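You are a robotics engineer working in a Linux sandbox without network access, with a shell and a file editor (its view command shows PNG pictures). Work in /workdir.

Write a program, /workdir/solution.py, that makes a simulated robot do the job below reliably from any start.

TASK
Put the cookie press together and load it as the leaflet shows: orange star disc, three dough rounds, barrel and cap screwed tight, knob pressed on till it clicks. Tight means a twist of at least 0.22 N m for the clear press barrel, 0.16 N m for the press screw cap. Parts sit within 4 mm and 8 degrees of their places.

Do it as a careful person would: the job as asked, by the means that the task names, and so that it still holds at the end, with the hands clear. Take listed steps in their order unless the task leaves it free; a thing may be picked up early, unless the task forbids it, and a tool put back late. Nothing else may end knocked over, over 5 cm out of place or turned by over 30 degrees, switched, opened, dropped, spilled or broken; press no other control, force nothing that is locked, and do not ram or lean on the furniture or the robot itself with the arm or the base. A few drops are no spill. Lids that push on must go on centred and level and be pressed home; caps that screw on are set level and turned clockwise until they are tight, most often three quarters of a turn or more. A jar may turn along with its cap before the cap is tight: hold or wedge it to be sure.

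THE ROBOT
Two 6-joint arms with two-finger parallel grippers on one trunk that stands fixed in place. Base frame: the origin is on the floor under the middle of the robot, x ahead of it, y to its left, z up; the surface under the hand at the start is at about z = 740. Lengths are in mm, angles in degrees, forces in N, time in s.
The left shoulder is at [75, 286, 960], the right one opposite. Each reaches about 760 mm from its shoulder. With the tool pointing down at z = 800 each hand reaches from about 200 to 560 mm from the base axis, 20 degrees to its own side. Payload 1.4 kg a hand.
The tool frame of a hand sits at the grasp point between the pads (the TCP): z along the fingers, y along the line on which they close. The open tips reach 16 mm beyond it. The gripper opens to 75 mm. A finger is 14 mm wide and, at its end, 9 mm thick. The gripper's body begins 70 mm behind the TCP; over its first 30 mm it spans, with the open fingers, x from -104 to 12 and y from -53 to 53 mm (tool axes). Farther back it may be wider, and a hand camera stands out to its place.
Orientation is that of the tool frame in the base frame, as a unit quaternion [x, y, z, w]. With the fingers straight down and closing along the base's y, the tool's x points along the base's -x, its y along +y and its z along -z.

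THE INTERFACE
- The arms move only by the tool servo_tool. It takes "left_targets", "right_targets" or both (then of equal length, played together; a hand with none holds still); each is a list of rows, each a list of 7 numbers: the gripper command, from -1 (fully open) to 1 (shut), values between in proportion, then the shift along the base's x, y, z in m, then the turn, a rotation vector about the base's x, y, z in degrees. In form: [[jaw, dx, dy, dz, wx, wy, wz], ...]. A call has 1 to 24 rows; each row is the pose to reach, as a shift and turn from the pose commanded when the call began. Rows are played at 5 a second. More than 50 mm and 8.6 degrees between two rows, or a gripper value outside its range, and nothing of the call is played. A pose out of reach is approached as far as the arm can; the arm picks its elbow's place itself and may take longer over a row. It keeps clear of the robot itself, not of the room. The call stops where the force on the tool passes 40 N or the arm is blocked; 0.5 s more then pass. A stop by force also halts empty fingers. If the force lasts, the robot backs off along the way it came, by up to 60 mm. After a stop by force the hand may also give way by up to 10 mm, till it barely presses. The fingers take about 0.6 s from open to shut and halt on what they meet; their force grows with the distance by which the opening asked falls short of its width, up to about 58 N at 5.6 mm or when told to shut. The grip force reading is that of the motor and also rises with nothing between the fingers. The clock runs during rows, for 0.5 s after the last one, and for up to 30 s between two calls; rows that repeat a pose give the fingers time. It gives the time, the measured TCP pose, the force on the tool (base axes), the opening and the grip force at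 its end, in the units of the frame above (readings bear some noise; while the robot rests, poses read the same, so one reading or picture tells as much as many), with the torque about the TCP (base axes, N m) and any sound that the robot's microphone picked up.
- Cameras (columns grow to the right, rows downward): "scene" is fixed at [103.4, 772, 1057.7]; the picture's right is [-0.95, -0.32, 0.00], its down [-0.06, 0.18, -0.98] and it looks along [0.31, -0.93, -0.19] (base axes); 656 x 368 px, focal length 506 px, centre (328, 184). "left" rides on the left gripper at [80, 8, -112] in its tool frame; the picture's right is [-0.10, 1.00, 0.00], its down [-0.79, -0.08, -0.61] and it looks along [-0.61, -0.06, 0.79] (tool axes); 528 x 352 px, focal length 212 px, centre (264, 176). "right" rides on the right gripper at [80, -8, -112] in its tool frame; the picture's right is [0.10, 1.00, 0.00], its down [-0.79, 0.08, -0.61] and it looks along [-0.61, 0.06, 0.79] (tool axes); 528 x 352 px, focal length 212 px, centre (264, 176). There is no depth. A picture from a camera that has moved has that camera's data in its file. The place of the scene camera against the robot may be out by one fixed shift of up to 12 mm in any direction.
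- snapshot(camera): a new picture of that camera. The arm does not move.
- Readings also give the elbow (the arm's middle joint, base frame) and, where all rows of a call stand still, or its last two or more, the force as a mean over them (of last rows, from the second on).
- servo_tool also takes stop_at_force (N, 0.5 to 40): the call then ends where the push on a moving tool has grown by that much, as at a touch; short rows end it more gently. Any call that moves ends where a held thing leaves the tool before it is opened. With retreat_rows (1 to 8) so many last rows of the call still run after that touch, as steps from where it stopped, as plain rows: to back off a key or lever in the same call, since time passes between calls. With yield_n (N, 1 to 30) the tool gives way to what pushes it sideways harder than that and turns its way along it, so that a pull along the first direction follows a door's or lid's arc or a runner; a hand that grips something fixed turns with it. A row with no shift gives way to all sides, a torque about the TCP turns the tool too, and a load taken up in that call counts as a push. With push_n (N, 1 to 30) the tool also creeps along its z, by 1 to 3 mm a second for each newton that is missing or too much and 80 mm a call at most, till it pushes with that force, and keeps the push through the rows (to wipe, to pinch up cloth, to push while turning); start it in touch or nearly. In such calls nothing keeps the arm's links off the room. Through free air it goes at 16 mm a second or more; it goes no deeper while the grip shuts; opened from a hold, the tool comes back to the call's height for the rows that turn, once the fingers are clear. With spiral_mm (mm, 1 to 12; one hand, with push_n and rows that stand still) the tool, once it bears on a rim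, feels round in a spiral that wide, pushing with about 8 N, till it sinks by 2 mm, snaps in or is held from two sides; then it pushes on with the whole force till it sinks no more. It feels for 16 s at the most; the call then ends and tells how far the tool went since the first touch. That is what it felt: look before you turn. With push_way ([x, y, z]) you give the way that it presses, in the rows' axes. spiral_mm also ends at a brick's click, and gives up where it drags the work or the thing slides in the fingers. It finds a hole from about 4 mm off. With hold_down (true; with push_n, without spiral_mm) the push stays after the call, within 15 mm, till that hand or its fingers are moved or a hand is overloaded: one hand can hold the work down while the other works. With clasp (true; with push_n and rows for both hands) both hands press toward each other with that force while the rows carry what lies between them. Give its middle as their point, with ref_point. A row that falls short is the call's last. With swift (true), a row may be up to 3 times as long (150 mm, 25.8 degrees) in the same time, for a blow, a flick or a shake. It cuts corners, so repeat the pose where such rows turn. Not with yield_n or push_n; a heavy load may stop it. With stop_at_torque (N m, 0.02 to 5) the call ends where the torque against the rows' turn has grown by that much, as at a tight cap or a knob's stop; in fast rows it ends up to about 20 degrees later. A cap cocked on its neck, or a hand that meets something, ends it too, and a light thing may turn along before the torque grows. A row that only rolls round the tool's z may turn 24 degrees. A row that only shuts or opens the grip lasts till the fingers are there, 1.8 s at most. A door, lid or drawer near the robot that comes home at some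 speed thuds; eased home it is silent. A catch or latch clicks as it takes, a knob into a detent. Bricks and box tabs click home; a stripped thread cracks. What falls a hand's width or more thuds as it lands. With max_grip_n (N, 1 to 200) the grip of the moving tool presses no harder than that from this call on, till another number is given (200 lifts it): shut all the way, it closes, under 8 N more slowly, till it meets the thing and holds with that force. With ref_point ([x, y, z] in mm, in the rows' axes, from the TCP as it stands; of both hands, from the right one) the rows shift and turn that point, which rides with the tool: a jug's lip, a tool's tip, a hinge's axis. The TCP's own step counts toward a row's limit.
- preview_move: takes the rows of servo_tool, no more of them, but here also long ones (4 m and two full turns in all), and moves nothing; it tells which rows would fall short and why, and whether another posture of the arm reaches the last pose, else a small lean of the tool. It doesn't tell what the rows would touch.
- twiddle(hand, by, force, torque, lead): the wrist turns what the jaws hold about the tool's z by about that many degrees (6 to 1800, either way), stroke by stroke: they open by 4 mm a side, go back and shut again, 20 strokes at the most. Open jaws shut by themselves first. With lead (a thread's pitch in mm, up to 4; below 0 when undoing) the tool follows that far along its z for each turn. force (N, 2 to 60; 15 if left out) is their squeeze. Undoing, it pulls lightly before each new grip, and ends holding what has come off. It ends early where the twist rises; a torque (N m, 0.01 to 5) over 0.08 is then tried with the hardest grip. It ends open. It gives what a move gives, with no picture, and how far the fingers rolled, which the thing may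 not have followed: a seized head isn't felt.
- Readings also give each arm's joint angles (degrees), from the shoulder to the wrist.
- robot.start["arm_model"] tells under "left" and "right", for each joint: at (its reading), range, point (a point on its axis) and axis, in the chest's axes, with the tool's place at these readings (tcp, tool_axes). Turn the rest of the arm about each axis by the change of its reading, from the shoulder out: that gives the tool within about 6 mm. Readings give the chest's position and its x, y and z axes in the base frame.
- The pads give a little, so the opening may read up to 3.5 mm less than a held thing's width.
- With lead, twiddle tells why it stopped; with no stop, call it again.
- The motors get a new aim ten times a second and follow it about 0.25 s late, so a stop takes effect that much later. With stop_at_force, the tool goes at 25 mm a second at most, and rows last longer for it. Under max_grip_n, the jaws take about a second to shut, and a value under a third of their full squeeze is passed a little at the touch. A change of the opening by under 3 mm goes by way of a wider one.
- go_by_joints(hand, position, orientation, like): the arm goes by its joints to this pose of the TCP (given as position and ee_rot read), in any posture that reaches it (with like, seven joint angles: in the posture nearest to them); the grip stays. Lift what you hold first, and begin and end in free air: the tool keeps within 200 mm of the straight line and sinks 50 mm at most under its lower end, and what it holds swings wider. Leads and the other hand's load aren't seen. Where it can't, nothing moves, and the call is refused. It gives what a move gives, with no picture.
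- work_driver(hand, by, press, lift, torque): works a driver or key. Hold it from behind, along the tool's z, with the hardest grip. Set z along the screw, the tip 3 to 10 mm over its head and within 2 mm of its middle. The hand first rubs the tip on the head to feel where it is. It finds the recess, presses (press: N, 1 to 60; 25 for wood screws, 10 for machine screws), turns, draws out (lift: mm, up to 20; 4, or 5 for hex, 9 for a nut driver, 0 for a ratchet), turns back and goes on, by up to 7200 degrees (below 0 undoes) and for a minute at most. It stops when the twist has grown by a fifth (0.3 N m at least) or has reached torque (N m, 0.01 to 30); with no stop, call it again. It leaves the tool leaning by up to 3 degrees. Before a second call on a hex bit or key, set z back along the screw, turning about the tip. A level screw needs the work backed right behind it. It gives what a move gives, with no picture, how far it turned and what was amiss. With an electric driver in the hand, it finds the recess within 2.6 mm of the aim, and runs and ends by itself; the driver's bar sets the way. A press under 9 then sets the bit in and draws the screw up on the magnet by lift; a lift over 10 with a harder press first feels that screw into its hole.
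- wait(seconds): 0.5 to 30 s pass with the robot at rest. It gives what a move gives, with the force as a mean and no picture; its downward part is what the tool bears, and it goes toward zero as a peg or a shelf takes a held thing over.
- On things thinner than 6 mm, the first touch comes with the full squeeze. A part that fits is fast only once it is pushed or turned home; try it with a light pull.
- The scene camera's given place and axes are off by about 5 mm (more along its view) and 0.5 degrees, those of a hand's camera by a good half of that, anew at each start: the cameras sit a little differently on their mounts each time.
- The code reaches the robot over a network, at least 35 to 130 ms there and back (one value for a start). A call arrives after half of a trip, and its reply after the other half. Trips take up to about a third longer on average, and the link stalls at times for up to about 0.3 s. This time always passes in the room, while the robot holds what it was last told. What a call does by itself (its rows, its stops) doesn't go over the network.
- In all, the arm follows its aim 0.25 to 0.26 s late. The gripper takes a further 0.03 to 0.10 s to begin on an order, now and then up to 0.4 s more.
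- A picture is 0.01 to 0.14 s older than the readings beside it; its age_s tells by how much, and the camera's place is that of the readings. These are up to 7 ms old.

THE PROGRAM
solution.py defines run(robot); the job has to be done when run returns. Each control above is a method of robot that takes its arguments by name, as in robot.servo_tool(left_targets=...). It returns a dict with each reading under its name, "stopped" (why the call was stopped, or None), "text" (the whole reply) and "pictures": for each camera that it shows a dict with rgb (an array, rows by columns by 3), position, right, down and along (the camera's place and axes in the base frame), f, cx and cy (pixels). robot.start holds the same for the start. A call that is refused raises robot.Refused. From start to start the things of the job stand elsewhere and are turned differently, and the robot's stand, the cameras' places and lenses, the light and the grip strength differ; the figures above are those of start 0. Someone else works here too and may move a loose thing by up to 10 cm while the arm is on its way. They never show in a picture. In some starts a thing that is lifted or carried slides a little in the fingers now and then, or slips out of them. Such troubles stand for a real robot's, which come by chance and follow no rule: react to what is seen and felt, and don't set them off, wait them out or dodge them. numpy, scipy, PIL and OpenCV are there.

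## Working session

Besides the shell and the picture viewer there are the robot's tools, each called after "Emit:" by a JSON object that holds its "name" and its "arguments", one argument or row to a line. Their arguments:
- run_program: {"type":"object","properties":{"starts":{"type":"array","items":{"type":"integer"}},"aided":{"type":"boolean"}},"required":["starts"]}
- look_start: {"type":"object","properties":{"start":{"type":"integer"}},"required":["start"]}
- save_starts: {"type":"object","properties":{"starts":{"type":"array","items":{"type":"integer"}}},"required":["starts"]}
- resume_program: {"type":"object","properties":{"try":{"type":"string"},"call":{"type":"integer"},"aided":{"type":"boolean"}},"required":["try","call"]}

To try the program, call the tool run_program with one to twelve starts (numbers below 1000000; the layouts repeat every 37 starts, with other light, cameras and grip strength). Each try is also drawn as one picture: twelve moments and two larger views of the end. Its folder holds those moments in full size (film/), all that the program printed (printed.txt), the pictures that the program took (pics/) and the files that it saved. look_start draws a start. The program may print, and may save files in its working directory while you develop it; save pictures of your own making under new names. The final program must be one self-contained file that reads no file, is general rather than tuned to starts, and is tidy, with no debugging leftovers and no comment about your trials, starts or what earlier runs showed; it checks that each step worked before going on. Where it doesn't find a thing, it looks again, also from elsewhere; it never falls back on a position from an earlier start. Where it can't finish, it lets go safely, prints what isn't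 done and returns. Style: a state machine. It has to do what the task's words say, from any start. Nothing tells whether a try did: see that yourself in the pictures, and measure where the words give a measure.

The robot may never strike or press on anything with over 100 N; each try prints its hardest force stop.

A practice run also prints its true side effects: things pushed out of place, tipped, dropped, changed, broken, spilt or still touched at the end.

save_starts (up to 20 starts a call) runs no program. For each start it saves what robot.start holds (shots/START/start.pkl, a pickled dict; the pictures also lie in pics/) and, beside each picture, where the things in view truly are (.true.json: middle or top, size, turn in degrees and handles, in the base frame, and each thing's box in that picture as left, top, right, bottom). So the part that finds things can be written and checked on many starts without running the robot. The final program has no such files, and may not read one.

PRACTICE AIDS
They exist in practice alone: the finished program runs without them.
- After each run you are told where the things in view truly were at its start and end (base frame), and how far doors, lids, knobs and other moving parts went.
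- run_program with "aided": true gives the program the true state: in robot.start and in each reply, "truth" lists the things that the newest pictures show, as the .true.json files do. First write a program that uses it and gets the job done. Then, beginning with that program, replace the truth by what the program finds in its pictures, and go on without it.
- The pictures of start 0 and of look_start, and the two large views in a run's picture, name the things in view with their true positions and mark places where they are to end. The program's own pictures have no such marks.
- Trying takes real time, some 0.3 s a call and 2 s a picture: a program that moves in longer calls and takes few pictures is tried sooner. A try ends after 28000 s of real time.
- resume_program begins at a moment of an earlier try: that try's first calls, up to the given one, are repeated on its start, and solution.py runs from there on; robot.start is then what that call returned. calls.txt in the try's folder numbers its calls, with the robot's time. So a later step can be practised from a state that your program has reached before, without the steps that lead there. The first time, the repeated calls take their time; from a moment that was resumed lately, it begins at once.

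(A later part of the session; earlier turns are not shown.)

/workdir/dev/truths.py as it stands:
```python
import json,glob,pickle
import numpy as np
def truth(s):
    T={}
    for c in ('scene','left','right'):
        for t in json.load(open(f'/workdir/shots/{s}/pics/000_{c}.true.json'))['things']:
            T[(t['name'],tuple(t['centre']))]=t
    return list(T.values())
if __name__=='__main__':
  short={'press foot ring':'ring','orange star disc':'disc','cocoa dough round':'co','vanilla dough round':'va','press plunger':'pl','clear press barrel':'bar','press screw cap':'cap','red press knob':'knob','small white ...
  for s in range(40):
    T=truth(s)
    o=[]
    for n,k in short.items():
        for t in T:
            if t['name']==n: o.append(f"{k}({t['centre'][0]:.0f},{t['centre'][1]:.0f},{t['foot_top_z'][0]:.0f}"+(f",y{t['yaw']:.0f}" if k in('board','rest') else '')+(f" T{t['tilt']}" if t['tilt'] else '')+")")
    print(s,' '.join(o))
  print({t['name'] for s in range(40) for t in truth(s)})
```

```bash
cd /workdir; ls; ls src dev; wc -l src/*.py; cat dev/build.sh; cat src/a_geometry.py src/b_shapes.py
```

```text
dev
pics
runs
shots
solution.py
src
start0
tmp
dev:
__pycache__
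ba0.py
base.py
build.sh
cal0.py
col0.py
fing0.py
fing1.py
fit0.py
fit1.py
fit2.py
kin.py
kin0.py
mont.py
press.py
prof.py
truths.py
tsurvey.py
xarm.py

src:
a_geometry.py
b_shapes.py
c_vision.py
d_world.py
  140 src/a_geometry.py
  134 src/b_shapes.py
  233 src/c_vision.py
  135 src/d_world.py
  642 total
cd /workdir; cat src/[a-z]_*.py > dev/press.py
"""Put the cookie press together and load it, with two arms and their hand cameras.

Lengths are in mm and angles in degrees. A pose is a point and a matrix whose columns are the
tool's axes. The arms' readings are somewhat off, so the program fits their errors to the parts
it sees, and lines each carried part up with the press in one and the same picture.
"""
import itertools
import math

import cv2
import numpy as np
from scipy.spatial.transform import Rotation

TABLE = 740.0
AHEAD, LEFT, UP = np.eye(3)
DOWN = np.diag([-1.0, 1.0, -1.0])


class Trouble(Exception):
    """A step did not work out."""


# ---------------------------------------------------------------- geometry

def turn(vector):
    """The rotation matrix of a rotation vector."""
    x, y, z = (math.radians(v) for v in vector)
    angle = math.sqrt(x * x + y * y + z * z) + 1e-12
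    cross = np.array([[0, -z, y], [z, 0, -x], [-y, x, 0]]) / angle
    return np.eye(3) + math.sin(angle) * cross + (1 - math.cos(angle)) * cross @ cross


def turn_of(matrix):
    return Rotation.from_matrix(matrix).as_rotvec(degrees=True)


def attitude(yaw, pitch=0.0):
    """Tool axes with the fingers pitched from straight down toward the direction yaw."""
    return turn([0, 0, yaw]) @ turn([0, -pitch, 0]) @ DOWN


def bearing(vector):
    return math.degrees(math.atan2(vector[1], vector[0]))


def apart(a, b):
    """Distance as seen from above."""
    return math.hypot(a[0] - b[0], a[1] - b[1])


def about(axis, angle):
    """A rotation about x, y or z."""
    c, s = math.cos(math.radians(angle)), math.sin(math.radians(angle))
    rows = ([[1, 0, 0], [0, c, -s], [0, s, c]], [[c, 0, s], [0, 1, 0], [-s, 0, c]],
            [[c, -s, 0], [s, c, 0], [0, 0, 1]])
    return np.array(rows[axis])


class Kinematics:
    """One arm's links, and the errors that lie between its readings and its true pose.

    The errors are a shift and a lean of its base, six joint offsets and the sag of three joints.
    """

    LOW = np.array([-148.0, -88, 2, -88, 2, -118])
    HIGH = np.array([173.0, 118, 160, 88, 178, 118])
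    UPPER, FORE, FORE_UP, WRIST, HAND, HAND_OUT = 264.0, 245.0, 60.0, 74.05, 166.3, 44.05
    USUAL = np.array([0.0] * 12 + [0.04, 0.05, 0.45])
    SPREAD = np.array([6, 6, 4, 0.6, 0.6, 0.1] + [0.8, 1, 1, 1.5, 1.5, 1.5] + [0.04, 0.12, 0.25])

    def __init__(self, side):
        self.side = side
        self.base = np.array([60.0, 300.0 * side, 960.0])
        self.errors = self.USUAL.copy()

    def chain(self, q):
        """Tool point, tool axes and the places of the joints for these joint angles."""
        s = self.side
        plane = about(2, -s * q[0])
        shoulder = self.base + plane[:, 0] * 20
        elbow = shoulder + plane @ about(1, q[1])[:, 2] * self.UPPER
        fore = plane @ about(1, q[1] + q[2] - 90)
        wrist = elbow + fore @ [self.FORE, 0, self.FORE_UP]
        link = fore @ about(1, q[3])
        knuckle = wrist + link[:, 0] * self.WRIST
        axes = (link @ about(2, s * (q[4] - 90)) @ about(0, -s * q[5]))[:, ::-1] * [-1, 1, 1]
        tcp = knuckle + axes @ [self.HAND_OUT, 0, self.HAND]
        return tcp, axes, (shoulder, elbow, wrist, knuckle)

    def joints(self, tcp, axes):
        """The inverse of chain; None out of reach."""
        s = self.side
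        knuckle = tcp - axes @ [self.HAND_OUT, 0, self.HAND] - self.base
        heading = bearing(knuckle)
        local = about(2, -heading) @ axes
        swing = math.degrees(math.asin(max(-1, min(1, local[1, 2]))))
        pitch = math.atan2(-local[2, 2], local[0, 2])
        out = math.hypot(knuckle[0], knuckle[1]) - 20 - self.WRIST * math.cos(pitch)
        up = knuckle[2] + self.WRIST * math.sin(pitch)
        span, fore = math.hypot(out, up), math.hypot(self.FORE, self.FORE_UP)
        if not 60 < span < self.UPPER + fore:
            return None
        lift = math.acos((self.UPPER**2 + span**2 - fore**2) / (2 * self.UPPER * span))
        upper = math.atan2(out, up) - lift
        lower = math.atan2(self.FORE_UP, self.FORE) - math.atan2(
            up - self.UPPER * math.cos(upper), out - self.UPPER * math.sin(upper))
        rest = (about(1, math.degrees(pitch)) @ about(2, swing)).T @ local[:, 1]
        return np.array([-s * heading, math.degrees(upper), math.degrees(lower - upper) + 90,
                         math.degrees(pitch - lower), 90 + s * swing, -s * bearing(rest[1:])])

    def true_pose(self, q, errors=None):
        errors = self.errors if errors is None else errors
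        _, axes, (shoulder, elbow, wrist, knuckle) = self.chain(q)
        weights = [(14.0, (shoulder + elbow) / 2), (10.0, (elbow + wrist) / 2),
                   (6.0, knuckle), (9.0, knuckle + axes[:, 2] * 75)]
        outward = (shoulder - self.base) / 20
        bent = q + errors[6:12]
        for k, joint in enumerate((shoulder, elbow, wrist)):
            moment = sum(weight * (at - joint) for weight, at in weights[k:]) @ outward / 1000
            bent[k + 1] += errors[12 + k] * moment
        tcp, axes, _ = self.chain(bent)
        lean = turn(errors[3:6])
        return self.base + errors[:3] + lean @ (tcp - self.base), lean @ axes

    def solve(self, tcp, axes, rounds=3):
        """The joint readings at which the tool truly has this pose; None out of reach."""
        aim, aim_axes = tcp, axes
        for _ in range(rounds):
            q = self.joints(aim, aim_axes)
            if q is None:
                return None
            got, got_axes = self.true_pose(q)
            aim, aim_axes = aim + tcp - got, axes @ got_axes.T @ aim_axes
        return self.joints(aim, aim_axes)

    def slack(self, q):
        """How far the joints are from their limits."""
        return -90.0 if q is None else float(min((q - self.LOW).min(), (self.HIGH - q).min()))


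# ---------------------------------------------------------------- the parts

class Shape:
    """A body of revolution, with heights counted from its foot.

    solids are tubes (inner radius, outer radius, from, to), rims the circles (radius, height)
    that show as edges, and walls the see-through tubes.
    """

    def __init__(self, solids, rims, walls=()):
        self.solids, self.rims, self.walls = list(solids), list(rims), list(walls)
        self.radius = max(tube[1] for tube in self.solids)
        self.height = max(tube[3] for tube in self.solids)

    def stacked(self, other, height):
        def raised(tubes):
            return [(a, b, low + height, high + height) for a, b, low, high in tubes]
        return Shape(self.solids + raised(other.solids),
                     self.rims + [(r, z + height) for r, z in other.rims],
                     self.walls + raised(other.walls))


class Body:
    """A shape at a place."""

    def __init__(self, shape, foot, axes=np.eye(3)):
        self.shape, self.foot, self.axes = shape, np.array(foot, float), axes

    @property
    def middle(self):
        return self.foot + self.axes[:, 2] * self.shape.height / 2

    @property
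    def tilt(self):
        return math.degrees(math.acos(min(1, self.axes[2, 2])))

    def moved(self, twist):
        """Shifted by the twist's first half and turned about the middle by its second."""
        rotation = turn(twist[3:])
        foot = self.middle + twist[:3] + rotation @ (self.foot - self.middle)
        return Body(self.shape, foot, rotation @ self.axes)

    def placed(self, origin, axes):
        """This body, given in a frame at that pose, in the frame around it."""
        return Body(self.shape, origin + axes @ self.foot, axes @ self.axes)

    def within(self, origin, axes):
        return Body(self.shape, (self.foot - origin) @ axes, axes.T @ self.axes)

    def circle(self, radius, height, count):
        angles = np.arange(count) * 2 * np.pi / count
        outward = np.column_stack([np.cos(angles), np.sin(angles), 0 * angles])
        return self.foot + (radius * outward + height * UP) @ self.axes.T

    def hides(self, points, eye):
        start = (points - self.foot) @ self.axes
        ray = (eye - self.foot) @ self.axes - start + 1e-6
        nearest = -(start * ray)[:, :2].sum(1) / (ray[:, :2] ** 2).sum(1)
        hidden = np.zeros(len(points), bool)
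        for inner, outer, low, high in self.shape.solids:
            ends = np.sort((np.array([[low + 1], [high - 1]]) - start[:, 2]) / ray[:, 2], 0).clip(0, 1)
            along = np.vstack([ends, nearest.clip(*ends)])
            off = np.linalg.norm(start[:, :2] + along[..., None] * ray[:, :2], axis=2)
            hidden |= (ends[1] > ends[0]) & (off[2] < outer - 1) & (off[:2].max(0) > inner + 1)
        return hidden

    def contour(self, eye):
        """Points on the edges that show from the eye, and the edges' directions there."""
        axis, points, tangents = self.axes[:, 2], [], []
        for radius, height in self.shape.rims:
            circle = self.circle(radius, height, int(16 + 1.4 * radius))
            points.append(circle)
            tangents.append(np.cross(axis, circle - self.foot) / radius)
        x, y, _ = (eye - self.foot) @ self.axes
        for _, radius, low, high in self.shape.solids + self.shape.walls:
            if high - low > 8 and math.hypot(x, y) > 2 * radius:
                heights = np.arange(low + 2.5, high - 2, 3.5)[:, None]
                for side in (-1, 1):
                    angle = math.atan2(y, x) + side * math.acos(radius / math.hypot(x, y))
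                    offset = self.axes @ [radius * math.cos(angle), radius * math.sin(angle), 0]
                    points.append(self.foot + offset + heights * axis)
                    tangents.append(0 * heights + axis)
        points, tangents = np.vstack(points), np.vstack(tangents)
        shows = ~self.hides(points, eye)
        return points[shows], tangents[shows]


class Kind:
    """A sort of part and how it looks.

    marks are the level circles by which it is first spotted. Its colour, taken on the circle
    patch, is log(red / green), log(green / blue) and log brightness, all against the table's.
    It stands this high above the table, give or take the doubt.
    """

    def __init__(self, name, shape, marks, patch, colour, shade=0.3, stands=0.0, doubt=0.2):
        self.name, self.shape, self.marks, self.patch = name, shape, marks, patch
        self.colour = np.float32(colour)
        self.spread = np.float32([*(0.06 + 0.25 * np.abs(colour[:2])), shade])
        self.level, self.doubt = TABLE + stands, doubt

    def likeness(self, colours):
        off = (colours - self.colour) ** 2 @ self.spread**-2
        return 1 / (1 + (off / 6) ** 2)


DISC_SHAPE = Shape([(0, 24, 0, 5)], [(23.7, 4.6), (23.7, 0.2)])
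DOUGH_SHAPE = Shape([(0, 20, 0, 24)], [(19.7, 23.5), (19.7, 0.5)])
DISC, BLUE, YELLOW = (
    Kind(name, DISC_SHAPE, [(23.7, 4.6)], (20, 5), colour, stands=18, doubt=0.4)
    for name, colour in (("orange disc", (0.56, 0.7, 0.33)), ("blue disc", (-0.4, -0.47, 0)),
                         ("yellow disc", (0.15, 1.05, 0.32))))
COCOA, VANILLA = (
    Kind(name, DOUGH_SHAPE, [(19.7, 23.5)], (12, 24), colour, stands=2, doubt=4)
    for name, colour in (("cocoa round", (0.31, 0.28, -0.67)), ("vanilla round", (0.1, 0.28, 0.32))))
KNOB = Kind("knob", Shape([(0, 11, 0, 14), (0, 18, 14, 24), (0, 14, 24, 28)],
                          [(11, 0.3), (17.6, 14), (17.7, 24), (13.7, 28)]),
            [(17.7, 24)], (10, 28), (1.03, 0.11, 0.18))
CAP = Kind("cap", Shape([(6, 29, 0, 16)], [(28.5, 15.7), (29, 0.3), (8, 17), (6, 14.5)]),
           [(28.5, 15.7), (7, 16)], (18, 17), (0.02, 0.04, 0), shade=0.5)
RING = Kind("ring", Shape([(24.7, 29, 0, 23), (20, 26, 0, 8)],
                          [(26.2, 24), (24.7, 22), (28.5, 23.3), (29, 0), (20, 7.7)]),
            [(25.5, 23), (28.5, 23.3)], (24, 24), (0, 0, -0.1), shade=0.6)
PLUNGER = Kind("plunger", Shape([(0, 20.5, 0, 10), (0, 5.5, 10, 78), (0, 4, 78, 90)],
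                                [(20.4, 9.6), (20.4, 0.3), (5.5, 10), (5.5, 77.7), (3.7, 89.5)]),
               [(20.4, 9.6)], (14, 10), (0.02, 0.04, 0.28), shade=0.15)
BARREL = Kind("barrel", Shape([(21.3, 24, 0, 13), (21.3, 24, 75, 95)],
                              [(21.6, 94.7), (23.7, 94.7), (23.8, 75), (21.3, 75), (21.2, 13),
                               (24, 13), (24, 1)], [(21.3, 24, 13, 75)]),
              [(22.5, 94.7), (21.2, 13)], (22.6, 95), (0.01, 0.03, 0.2))
VIVID = (DISC, BLUE, YELLOW, KNOB)
PLAIN = (COCOA, COCOA, VANILLA, CAP, RING, PLUNGER, BARREL)
```

```bash
cd /workdir; cat src/c_vision.py
```

```text
# ---------------------------------------------------------------- pictures

CELL = 2.5

# Tool x, distance outward from the pad, and tool z, along a finger's edges as its camera sees them.
FINGER_EDGES = ([(7.16, 1.94, 14), (8.27, 6.19, -15.04), (9.83, 19.56, -51.12), (13.19, 18.1, -58)],
                [(-7.93, 0, 13), (-36.9, 0, -30)])
FINGER_CORNERS = np.array([(7, 0, 16), (7, 3, 16), (-8, 0, 16), (-8, 3, 16), (10, 21, -51),
                           (-62, 0, -58), (13, 0, -58), (13, 21, -58)], float)
PALM_CORNERS = np.array(list(itertools.product((-60, 14), (-56, 56), (-58, -104))), float)


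def on_finger(points, side, width):
    return (np.array(points, float) + [0, width / 2, 0]) * [1, side, 1]


def edge_field(image, scale=1):
    """Edge strength from 0 to 1, as a vector at twice the angle of the edge's normal."""
    image = cv2.resize(image.astype(np.float32), None, fx=scale, fy=scale, interpolation=cv2.INTER_CUBIC)
    image = cv2.GaussianBlur(image, (0, 0), 0.55 * scale)
    gx, gy = (cv2.Sobel(image, -1, k, 1 - k, scale=scale / 8) for k in (1, 0))
    xx, yy, xy = (cv2.transform(a, np.full((1, 3), 1 / 3)) for a in (gx * gx, gy * gy, gx * gy))
    size = np.sqrt(xx + yy) + 1e-3
    norm = size * (cv2.dilate(size, np.ones((2 * scale + 1,) * 2)) + 4)
    return np.dstack([(xx - yy) / norm, 2 * xy / norm])


def sample(image, pixels):
    pixels = np.asarray(pixels, np.float32) - 0.5
    return cv2.remap(image, pixels, None, cv2.INTER_LINEAR)


def disk(radius):
    reach = int(radius / CELL)
    x, y = np.mgrid[-reach:reach + 1, -reach:reach + 1]
    return (np.hypot(x, y) <= radius / CELL).astype(np.uint8)


def annulus(radius):
    """Weights on a circle in the grid, and twice the angle round it."""
    reach = int(radius / CELL) + 2
    y, x = np.mgrid[-reach:reach + 1, -reach:reach + 1]
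    weights = np.exp(-((np.hypot(x, y) - radius / CELL) / 0.7) ** 2)
    return np.float32(weights / weights.sum()), np.float32(2 * np.arctan2(y, x))


class Grid:
    """Cells on the table, all over the work area or only round a point; rows run along x."""

    def __init__(self, around=(0, 0), reach=1000):
        self.x = np.arange(max(150, around[0] - reach), min(860, around[0] + reach), CELL, np.float32)
        self.y = np.arange(max(-400, around[1] - reach), min(440, around[1] + reach), CELL, np.float32)

    def distance_from(self, point):
        return np.sqrt((self.x[:, None] - float(point[0])) ** 2 + (self.y - float(point[1])) ** 2)

    def peak(self, values):
        """The cell with the highest value, and its place on the table."""
        row, column = np.unravel_index(values.argmax(), values.shape)
        return (row, column), np.array([self.x[row], self.y[column], TABLE], float)

    def read(self, values, points):
        rows = ((points[..., 0] - self.x[0]) / CELL).round().astype(int).clip(0, len(self.x) - 1)
        columns = ((points[..., 1] - self.y[0]) / CELL).round().astype(int).clip(0, len(self.y) - 1)
        return values[rows, columns]


def shifts(*pairs):
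    """Twists that shift along each direction by its span."""
    return np.array([[*(span * np.asarray(way)), 0, 0, 0] for way, span in pairs])


def leans(*pairs):
    return np.roll(shifts(*pairs), 3, axis=1)


class View:
    """A picture of a hand camera, and where it was taken from."""

    def __init__(self, hand, picture):
        self.hand, self.rgb, self.width = hand, picture["rgb"], hand.width
        self.focal, self.centre = picture["f"], np.array([picture["cx"], picture["cy"]])
        self.told = (np.array(picture["position"]),
                     np.column_stack([picture[key] for key in ("right", "down", "along")]))
        self.load, self.white, self.sightings = hand.load, None, []
        self.locate()
        self.slopes = np.column_stack([self.shift_by(error) for error in np.eye(len(hand.arm.errors))])
        self.free = np.ones(self.rgb.shape[:2], np.uint8)
        for corners in [PALM_CORNERS] + [on_finger(FINGER_CORNERS, s, self.width) for s in (-1, 1)]:
            pixels = self.project(self.tcp + corners @ self.tool.T)
            cv2.fillConvexPoly(self.free, cv2.convexHull(pixels.astype(np.int32)), 0)
        self.free = cv2.erode(self.free, np.ones((9, 9)))

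    def locate(self):
        """Work out the camera's true pose by what is known of the arm's errors."""
        point, axes = self.hand.told_mount
        tool = self.told[1] @ axes.T
        self.q = self.hand.arm.joints(self.told[0] - tool @ point, tool)
        self.tcp, self.tool = self.hand.arm.true_pose(self.q)
        self.eye, self.axes = self.tcp + self.tool @ self.hand.eye, self.tool @ axes

    def shift_by(self, error):
        """How the camera shifts and turns with an error of the arm."""
        tcp, tool = self.hand.arm.true_pose(self.q, self.hand.arm.errors + 0.1 * error)
        return 10 * np.append(tcp + tool @ self.hand.eye - self.eye, turn_of(tool @ self.tool.T))

    def project(self, points):
        x, y, z = self.axes.T @ (points - self.eye).reshape(-1, 3).T
        scale = self.focal / np.maximum(z, 1)
        pixels = np.column_stack([self.centre[0] + scale * x, self.centre[1] + scale * y])
        return pixels.reshape(*points.shape[:-1], 2)

    def shows(self, points, past_fingers=False):
        """Which points lie in the picture and are not behind the gripper or its load."""
        pixels = self.project(points)
        free = np.ones_like(self.free) if past_fingers else self.free
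        shown = sample(free, pixels[None])[0] > 0
        if self.load is not None and not past_fingers:
            shown &= ~self.load.placed(self.tcp, self.tool).hides(points, self.eye)
        return shown

    def table_colour(self):
        """The median colour of the middle of the table; None if little of it shows."""
        points = np.array(list(itertools.product(range(350, 610, 8), range(-240, 240, 8), [TABLE])))
        points = points[self.shows(points)]
        if len(points) > 100:
            return np.median(sample(self.rgb, self.project(points)[None])[0], axis=0)
        return None

    def tint(self, colours):
        logs = np.log((colours + np.float32(8)) / np.float32(self.white + 8))
        red, green, blue = np.moveaxis(logs, -1, 0)
        return np.stack([red - green, green - blue, np.maximum(np.maximum(red, green), blue)], -1)

    def likeness(self, kind, body, past_fingers=False):
        """How well the colour on this body agrees with that of its kind, from 0 to 1."""
        points = body.circle(*kind.patch, 24)
        points = points[self.shows(points, past_fingers) & ~body.hides(points, self.eye)]
        if len(points) < 6:
            return 0.0
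        colours = sample(self.rgb, self.project(points)[None])[0]
        return float(kind.likeness(self.tint(np.median(colours, axis=0))))

    def overhead(self, grid, height):
        """The level at this height as if seen from above, and what shows of it."""
        corner = np.array([grid.x[0], grid.y[0], height]) - self.eye
        lens = np.array([[self.focal, 0, self.centre[0] - 0.5], [0, self.focal, self.centre[1] - 0.5], UP])
        warp = lens @ self.axes.T @ np.column_stack([CELL * LEFT, CELL * AHEAD, corner])
        image, shown = (cv2.warpPerspective(source, warp, (len(grid.y), len(grid.x)),
                                            flags=cv2.WARP_INVERSE_MAP | cv2.INTER_LINEAR)
                        for source in (self.rgb, self.free))
        rows, columns = np.ogrid[:len(grid.x), :len(grid.y)]
        shown[warp[2, 0] * columns + warp[2, 1] * rows < -warp[2, 2]] = 0
        return image, cv2.erode(shown, np.ones((3, 3))).astype(np.float32)

    def evidence(self, kind, grid):
        """A map of how much each place looks like a part of this kind, and a map of its weight."""
        score, weight = 1.0, 1.0
        for radius, height in kind.marks:
            image, shown = self.overhead(grid, kind.level + height)
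            field = edge_field(image) * shown[..., None]
            ring, angle = annulus(radius)
            share = cv2.filter2D(shown, -1, ring)
            found = (cv2.filter2D(field[..., 0], -1, ring * np.cos(angle))
                     + cv2.filter2D(field[..., 1], -1, ring * np.sin(angle)))
            score = score * cv2.dilate(found.clip(0) / np.maximum(share, 0.7), np.ones((2, 2)))
            weight = (share > 0.7) * np.float32(weight)
        image, _ = self.overhead(grid, kind.level + kind.patch[1])
        colour = cv2.filter2D(kind.likeness(self.tint(image)), -1, annulus(kind.patch[0])[0])
        away = grid.distance_from(self.eye) ** 2 + float(self.eye[2] - TABLE) ** 2
        return score ** (1 / len(kind.marks)) * colour * weight, weight * np.minimum(1, 300**2 / away)

    def align(self, points, tangents, motions, masked=True):
        """How much of each motion, from -1 to 1, lays these edge points best on the picture's edges.

        Also gives the mean edge strength found.
        """
        pixels = self.project(points)
        way = self.project(points + 0.1 * tangents) - pixels
        angle = 2 * np.arctan2(way[:, 1], way[:, 0])
        normals = -np.column_stack([np.cos(angle), np.sin(angle)]) / len(points)
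        reach = np.array([np.abs(self.project(points + m) - pixels).max() for m in motions])
        low = np.maximum(pixels.min(0) - reach.sum() - 6, 0).astype(int)
        high = (pixels.max(0) + reach.sum() + 6).astype(int)
        crop = np.s_[low[1]:high[1], low[0]:high[0]]
        field = edge_field(self.rgb[crop], 2)
        if masked:
            field *= self.free[crop].repeat(2, 0).repeat(2, 1)[..., None]

        def scores(amounts):
            moved = np.float32(points) + np.tensordot(np.float32(amounts), np.float32(motions), 1)
            return np.tensordot(sample(field, (self.project(moved) - low) * 2), normals, 2)

        counts = np.ceil(reach / max(0.9, (np.prod(2 * reach + 1) / 10000) ** (1 / len(reach))))
        grid = np.array(list(itertools.product(*(np.linspace(-1, 1, 2 * int(n) + 1) for n in counts))))
        best = grid[np.argmax(scores(grid) - 0.02 * (grid**2).sum(1))]
        around = np.array(list(itertools.product((0, -1, 1), repeat=len(motions)))) / counts
        for step in np.repeat([0.6, 0.3, 0.15, 0.07], 3):
            found = scores(best + step * around)
            best = best + step * around[found.argmax()]
        return best, float(found.max())

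    def fit(self, body, twists, others=(), held=False):
        """Move a body, by up to these twists, till it matches the picture.

        Gives the moved body and its mean edge strength, which is 0 if too little of it shows.
        """
        for scale in (1, 0.2):
            points, tangents = body.contour(self.eye)
            shown = self.shows(points, held)
            for other in others:
                shown &= ~other.hides(points, self.eye)
            if shown.mean() < (0.3 if self.load else 0.6) or shown.sum() < 30:
                return body, 0.0
            points, tangents = points[shown], tangents[shown]
            motions = [t[:3] + np.cross(np.radians(t[3:]), points - body.middle) for t in twists * scale]
            amounts, score = self.align(points, tangents, np.array(motions), not held)
            body = body.moved(amounts @ twists * scale)
        return body, score

    def finger_offset(self):
        """How far the fingers appear from where they are expected, in tool axes."""
        points, tangents = [], []
        for side, edge in itertools.product((-1, 1), FINGER_EDGES):
            corners = on_finger(edge, side, self.width) @ self.tool.T + self.tcp
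            for a, b in zip(corners, corners[1:]):
                points += list(np.linspace(a, b, int(np.linalg.norm(b - a) / 2.5) + 2)[1:-1])
                tangents += [(b - a) / np.linalg.norm(b - a)] * (len(points) - len(tangents))
        motions = 8 * self.tool.T[:, None] * np.ones((len(points), 1))
        amounts, score = self.align(np.array(points), np.array(tangents), motions, masked=False)
        return 8 * amounts, score
```

```bash
cd /workdir; cat src/d_world.py; cat dev/tsurvey.py; cat solution.py; cat dev/base.py
```

```text
# ---------------------------------------------------------------- what stands where

class Thing:
    """A part for as long as it stands at one place."""

    def __init__(self, kind, body):
        self.kind, self.body = kind, body
        self.level, self.doubt = kind.level, kind.doubt


def level_shifts(span):
    return shifts((AHEAD, span), (LEFT, span))


class World:
    """The things on the table, fitted together with the arms' errors to all pictures."""

    SURE = 0.25

    def __init__(self, arms):
        self.arms, self.things, self.views = arms, [], []

    def others(self, thing):
        return [other.body for other in self.things if other is not thing]

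    def match(self, view, kind, body, span, others=()):
        """The body fitted to a picture, and how surely it is a part of that kind."""
        body, strength = view.fit(body, level_shifts(span), others)
        return body, strength and strength * view.likeness(kind, body)

    def sight(self, view, thing, span=4.0):
        """Look for a thing near its place in one picture and note where it shows."""
        body, quality = self.match(view, thing.kind, thing.body, span, self.others(thing))
        if quality < self.SURE:
            return None
        view.sightings.append((thing, view.project(body.middle), body.shape.height / 2))
        return body

    def search(self, kind, views, grid, slack):
        """The likeliest place of a part: how sure it is, and its body in each view that shows it."""
        maps = [view.evidence(kind, grid) for view in views]
        total = sum(cv2.dilate(score, disk(slack)) * weight for score, weight in maps)
        total /= sum(weight for _, weight in maps) + 0.3
        for other in self.others(None):
            total[grid.distance_from(other.foot) < other.shape.radius + kind.shape.radius - 6] = 0
        best = 0.0, {}
        for _ in range(4):
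            cell, place = grid.peak(total)
            if total[cell] <= 0.05 + best[0] / 2:
                break
            away = grid.distance_from(place)
            bodies, merit, count = {}, 0.0, 0.3
            for view, (score, weight) in zip(views, maps):
                if weight[cell] > 0:
                    foot = grid.peak((score + 1) * (away <= slack + CELL))[1] + (kind.level - TABLE) * UP
                    body, quality = self.match(view, kind, Body(kind.shape, foot), 4, self.others(None))
                    merit, count = merit + quality * weight[cell], count + (quality > 0) * weight[cell]
                    if quality > self.SURE:
                        bodies[view] = body
            best = max(best, (merit / count, bodies), key=lambda found: found[0])
            total[away < 25 + slack] = 0
        return best

    def find(self, kind, views, grid=Grid(), slack=3.0):
        """Search for a part and enter it among the things; None if it doesn't show."""
        quality, bodies = self.search(kind, views, grid, slack)
        if quality < 0.8 * self.SURE or not bodies:
            return None
        thing = Thing(kind, Body(kind.shape, np.median([b.foot for b in bodies.values()], axis=0)))
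        self.things.append(thing)
        for view, body in bodies.items():
            view.sightings.append((thing, view.project(body.middle), body.shape.height / 2))
        return thing

    def adjust(self, tolerances=(2.0, 2.0)):
        """Least squares for the arms' errors and the things' places; misfits past the tolerance count less."""
        views = [view for view in self.views if view.sightings]
        things = list(dict.fromkeys(s[0] for view in views for s in view.sightings))
        size = len(Kinematics.USUAL)
        first = {owner: size * k for k, owner in enumerate(self.arms)}
        first.update({thing: size * len(self.arms) + 3 * k for k, thing in enumerate(things)})
        for tolerance in tolerances:
            weights = np.concatenate([arm.SPREAD for arm in self.arms]
                                     + [[100, 100, thing.doubt] for thing in things]) ** -2.0
            wanted = np.concatenate([arm.USUAL - arm.errors for arm in self.arms]
                                    + [(thing.level - thing.body.foot[2]) * UP for thing in things])
            normal, pull = np.diag(weights), weights * wanted
            for view in views:
                slopes, misses, spread = self.linearise(view, first, len(pull), tolerance)
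                weighted = np.linalg.solve(spread, slopes)
                normal += slopes.T @ weighted
                pull += misses @ weighted
            step = np.linalg.solve(normal, pull)
            for arm in self.arms:
                arm.errors = arm.errors + step[first[arm]:][:size]
            for thing in things:
                thing.body = thing.body.moved(np.append(step[first[thing]:][:3], np.zeros(3)))
            for view in self.views:
                view.locate()

    @staticmethod
    def linearise(view, first, size, tolerance):
        """A picture's misfits, their slopes against the unknowns, and their covariance."""
        slopes = np.zeros((2 * len(view.sightings), size))
        by_pose, misses, noise = [], [], []
        for k, (thing, pixel, height) in enumerate(view.sightings):
            point = thing.body.foot + height * UP
            x, y, z = (point - view.eye) @ view.axes
            by_point = view.focal / z * np.array([[1, 0, -x / z], [0, 1, -y / z]]) @ view.axes.T
            slopes[2 * k:2 * k + 2, first[thing]:first[thing] + 3] = by_point
            by_pose.append(np.hstack([-by_point, np.radians(np.cross(by_point, point - view.eye))]))
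            miss = pixel - view.project(point)
            blur = math.hypot(0.3, (0.2 + 0.2 * thing.doubt) * view.focal / z)
            misses += list(miss)
            noise += [blur**2 * (1 + miss @ miss / tolerance**2) ** 2] * 2
        by_pose, start = np.vstack(by_pose), first[view.hand.arm]
        slopes[:, start:start + view.slopes.shape[1]] = by_pose @ view.slopes
        wobble = by_pose * np.repeat([0.4, 0.1], 3)
        return slopes, np.array(misses), np.diag(noise) + wobble @ wobble.T

    def take_stock(self):
        """Fit the arms' errors to the vivid parts, then find the others by the mended poses."""
        for kind in VIVID:
            self.find(kind, self.views, slack=30)
        self.adjust((100, 30, 10, 5, 3))
        for kind in PLAIN:
            self.find(kind, self.views, slack=5)
            self.adjust((5,))
        for view in self.views:
            view.sightings = []
            for thing in self.things:
                self.sight(view, thing)
        self.adjust()


import sys,time,pickle; sys.path.insert(0,'/workdir/dev')
from press import *
from truths import truth
from fing0 import MT
np.set_printoptions(precision=1,suppress=True,linewidth=170)
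NAMES={'orange disc':'orange','blue disc':'blue cl','yellow disc':'yellow fl','cocoa round':'cocoa','vanilla round':'vanilla','knob':'press knob','cap':'screw cap','ring':'foot ring','plunger':'plunger','barrel':'barrel'}
class H:
    def __init__(s,n): s.name=n;s.arm=Kinematics(1 if n=='left' else -1);s.width=75;s.load=None;s.told_mount=MT[n];s.eye=MT[n][0].copy()
def world(run,verbose=True):
    log=pickle.load(open(f'/workdir/runs/{run}/log.pkl','rb'));Hs={n:H(n) for n in('left','right')};W=World([h.arm for h in Hs.values()])
    for n,k,o in log:
        if 'left_position' in o: last=o
        for c,p in o['pictures'].items():
            if c!='scene': Hs[c].width=last[c+'_gripper_width'];W.views.append(View(Hs[c],p))
    for h in Hs.values():
        V=[v for v in W.views if v.hand is h];F=[v.finger_offset() for v in V];O=np.array([f[0] for f in F])
        if verbose: print(h.name,'finger',np.median(O,0),'sd',O.std(0).round(2),round(np.mean([f[1] for f in F]),2),end=' | ')
        h.eye=h.eye-np.median(O,0)
        T=[v.table_colour() for v in V];w=np.median([t for t in T if t is not None],0)
        for v,t in zip(V,T): v.locate();v.white=w*(1 if t is None else np.clip(t[1]/w[1],.8,1.25))
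    return W,Hs
_s=World.search
def search(*a):
    r=_s(*a);Q.append(round(float(r[0]),2));return r
Q=[];World.search=search
if __name__=='__main__':
  for s in map(int,sys.argv[1:]):
    Q=[];t0=time.time();W,Hs=world(f'018_start{s}');W.take_stock();print('\n',s,'%.0fs'%(time.time()-t0),end=' ')
    T=truth(s);A=np.array([t.body.middle for t in W.things])
    B=np.array([min([x['centre'] for x in T if NAMES[t.kind.name] in x['name']] or [[0,0,0]],key=lambda c:apart(c,t.body.foot)) for t in W.things])
    za,zb=A[:,0]+1j*A[:,1],B[:,0]+1j*B[:,1];k=np.vdot(za-za.mean(),zb-zb.mean())/np.vdot(za-za.mean(),za-za.mean());e=abs((za-za.mean())*k/abs(k)+zb.mean()-zb)
    print(len(A),'scale %.4f rot %.1f'%(abs(k),np.degrees(np.angle(k))),'err',e,'dz',(A-B)[4:7,2],'n',[sum(u is t for v in W.views for u,_,_ in v.sightings) for t in W.things],'\n   Q',Q)
    pickle.dump((W,Hs),open(f'/workdir/tmp/W{s}.pkl','wb'))
import sys; sys.path.insert(0,'/workdir/dev')
from base import *
from kin import *
SURVEY=[(330,300,990,0,0),(400,260,980,-5,30),(470,130,930,-100,15),(350,70,980,-35,25),(270,90,960,-60,-5),(400,10,920,30,5),(300,150,910,10,12)]
PARK=(230,390,1000,25,0)
def run(robot):
    rb=Rec(robot)
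    H={h:(Arm(rb,h),Kinematics(s),s) for h,s in(('left',1),('right',-1))}
    def go(h,P):
        A,K,s=H[h];x,y,z,yaw,pitch=P
        q1=K.solve(np.array([x,y*s,z],float),attitude(yaw*s,pitch));assert K.slack(q1)>0,(P,q1)
        q0=K.joints(A.p,A.R)
        a,b=K.chain(q0),K.chain(q1)
        n=int(max(np.linalg.norm(a[0]-b[0])/36,np.linalg.norm(vr(b[1]@a[1].T))/7.5))+1
        ps=[K.chain(q0+(q1-q0)*i/n)[:2] for i in range(1,n+1)];ps.append(ps[-1])
        while ps:
            rb.servo_tool(**{h+'_targets':[[-1.]+[float(v) for v in(*(p-A.p)/1000,*vr(R@A.R.T))] for p,R in ps[:21]]});ps=ps[21:]
    try:
        go('right',PARK)
        for h in H:
            for P in SURVEY: go(h,P);H[h][0].snap()
            if h=='left': go(h,PARK)
        rb.snapshot(camera='scene')
    finally: rb.save()
import numpy as np, pickle, time, math
from scipy.spatial.transform import Rotation as Rot
np.set_printoptions(precision=1,suppress=True,linewidth=170)
DOWN=np.diag([-1.,1,-1])
def rv(v): return Rot.from_rotvec(np.radians(v)).as_matrix()
def vr(R): return np.degrees(Rot.from_matrix(R).as_rotvec())
def tool(yaw=0,pitch=0,roll=0): return rv([0,0,yaw])@rv([0,-pitch,0])@rv([roll,0,0])@DOWN
class Rec:
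    """records every call"""
    def __init__(s,robot):
        s.r=robot;s.log=[('start',{},robot.start)];s.last=robot.start;s.start=robot.start;s.Refused=robot.Refused
    def __getattr__(s,n):
        f=getattr(s.r,n)
        def g(**k):
            o=f(**k)
            s.log.append((n,k,o))
            if 'left_position' in o: s.last=o
            return o
        return g
    def save(s): pickle.dump(s.log,open('log.pkl','wb'))
class Arm:
    def __init__(s,rb,h): s.rb=rb;s.h=h;s.jaw=-1
    @property
    def p(s): return np.array(s.rb.last[s.h+'_position'])
    @property
    def R(s): return Rot.from_quat(s.rb.last[s.h+'_ee_rot']).as_matrix()
    @property
    def q(s): return np.array(s.rb.last[s.h+'_joint angles'])
    @property
    def F(s): return np.array(s.rb.last[s.h+'_wrist_force'])
    @property
    def T(s): return np.array(s.rb.last[s.h+'_torque'])
    @property
    def w(s): return s.rb.last[s.h+'_gripper_width']
    def rel(s,d=(0,0,0),w=(0,0,0),step=35,turn=8,hold=0,**k):
        d=np.array(d,float);w=np.array(w,float)
        n=int(max(1,math.ceil(np.linalg.norm(d)/step),math.ceil(np.linalg.norm(w)/turn)))
        while n+hold>24:
            f=20/n
            s.rel(d*f,w*f,step*1.001,turn*1.001,0,**k);d=d*(1-f);w=w*(1-f);n-=20
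        rows=[[s.jaw,*(d*i/n/1000),*(w*i/n)] for i in list(range(1,n+1))+[n]*hold]
        return s.rb.servo_tool(**{s.h+'_targets':[[float(x) for x in r] for r in rows]},**k)
    def to(s,p,R=None,**k):
        return s.rel(np.array(p)-s.p,vr(R@s.R.T) if R is not None else (0,0,0),**k)
    def grip(s,width,**k):
        s.jaw=1-width/37.5
        return s.rel(hold=1,**k)
    def snap(s): return s.rb.snapshot(camera=s.h)['pictures'][s.h]
    def say(s,tag=''):
        l=s.rb.last
        print(f"{len(s.rb.log)-1} t{l['t']} {tag} {s.h} p{s.p} r{vr(s.R@DOWN.T)} F{s.F} T{np.array2string(s.T,precision=2)} w{s.w} g{l[s.h+'_gripper_force']} stop={l['stopped']}",{k:v for k,v in l.items() if k not in KNOWN and 'allow' not in k})
KNOWN={'stopped','text','t','chest position','chest axes','truth','pictures','arm_model'}|{h+'_'+k for h in('left','right') for k in('position','ee_rot','wrist_force','torque','gripper_width','gripper_force','joint angles','elbow','mean force')}
def things(r,name): return [t for t in r['truth'] if name in t['name']]
```

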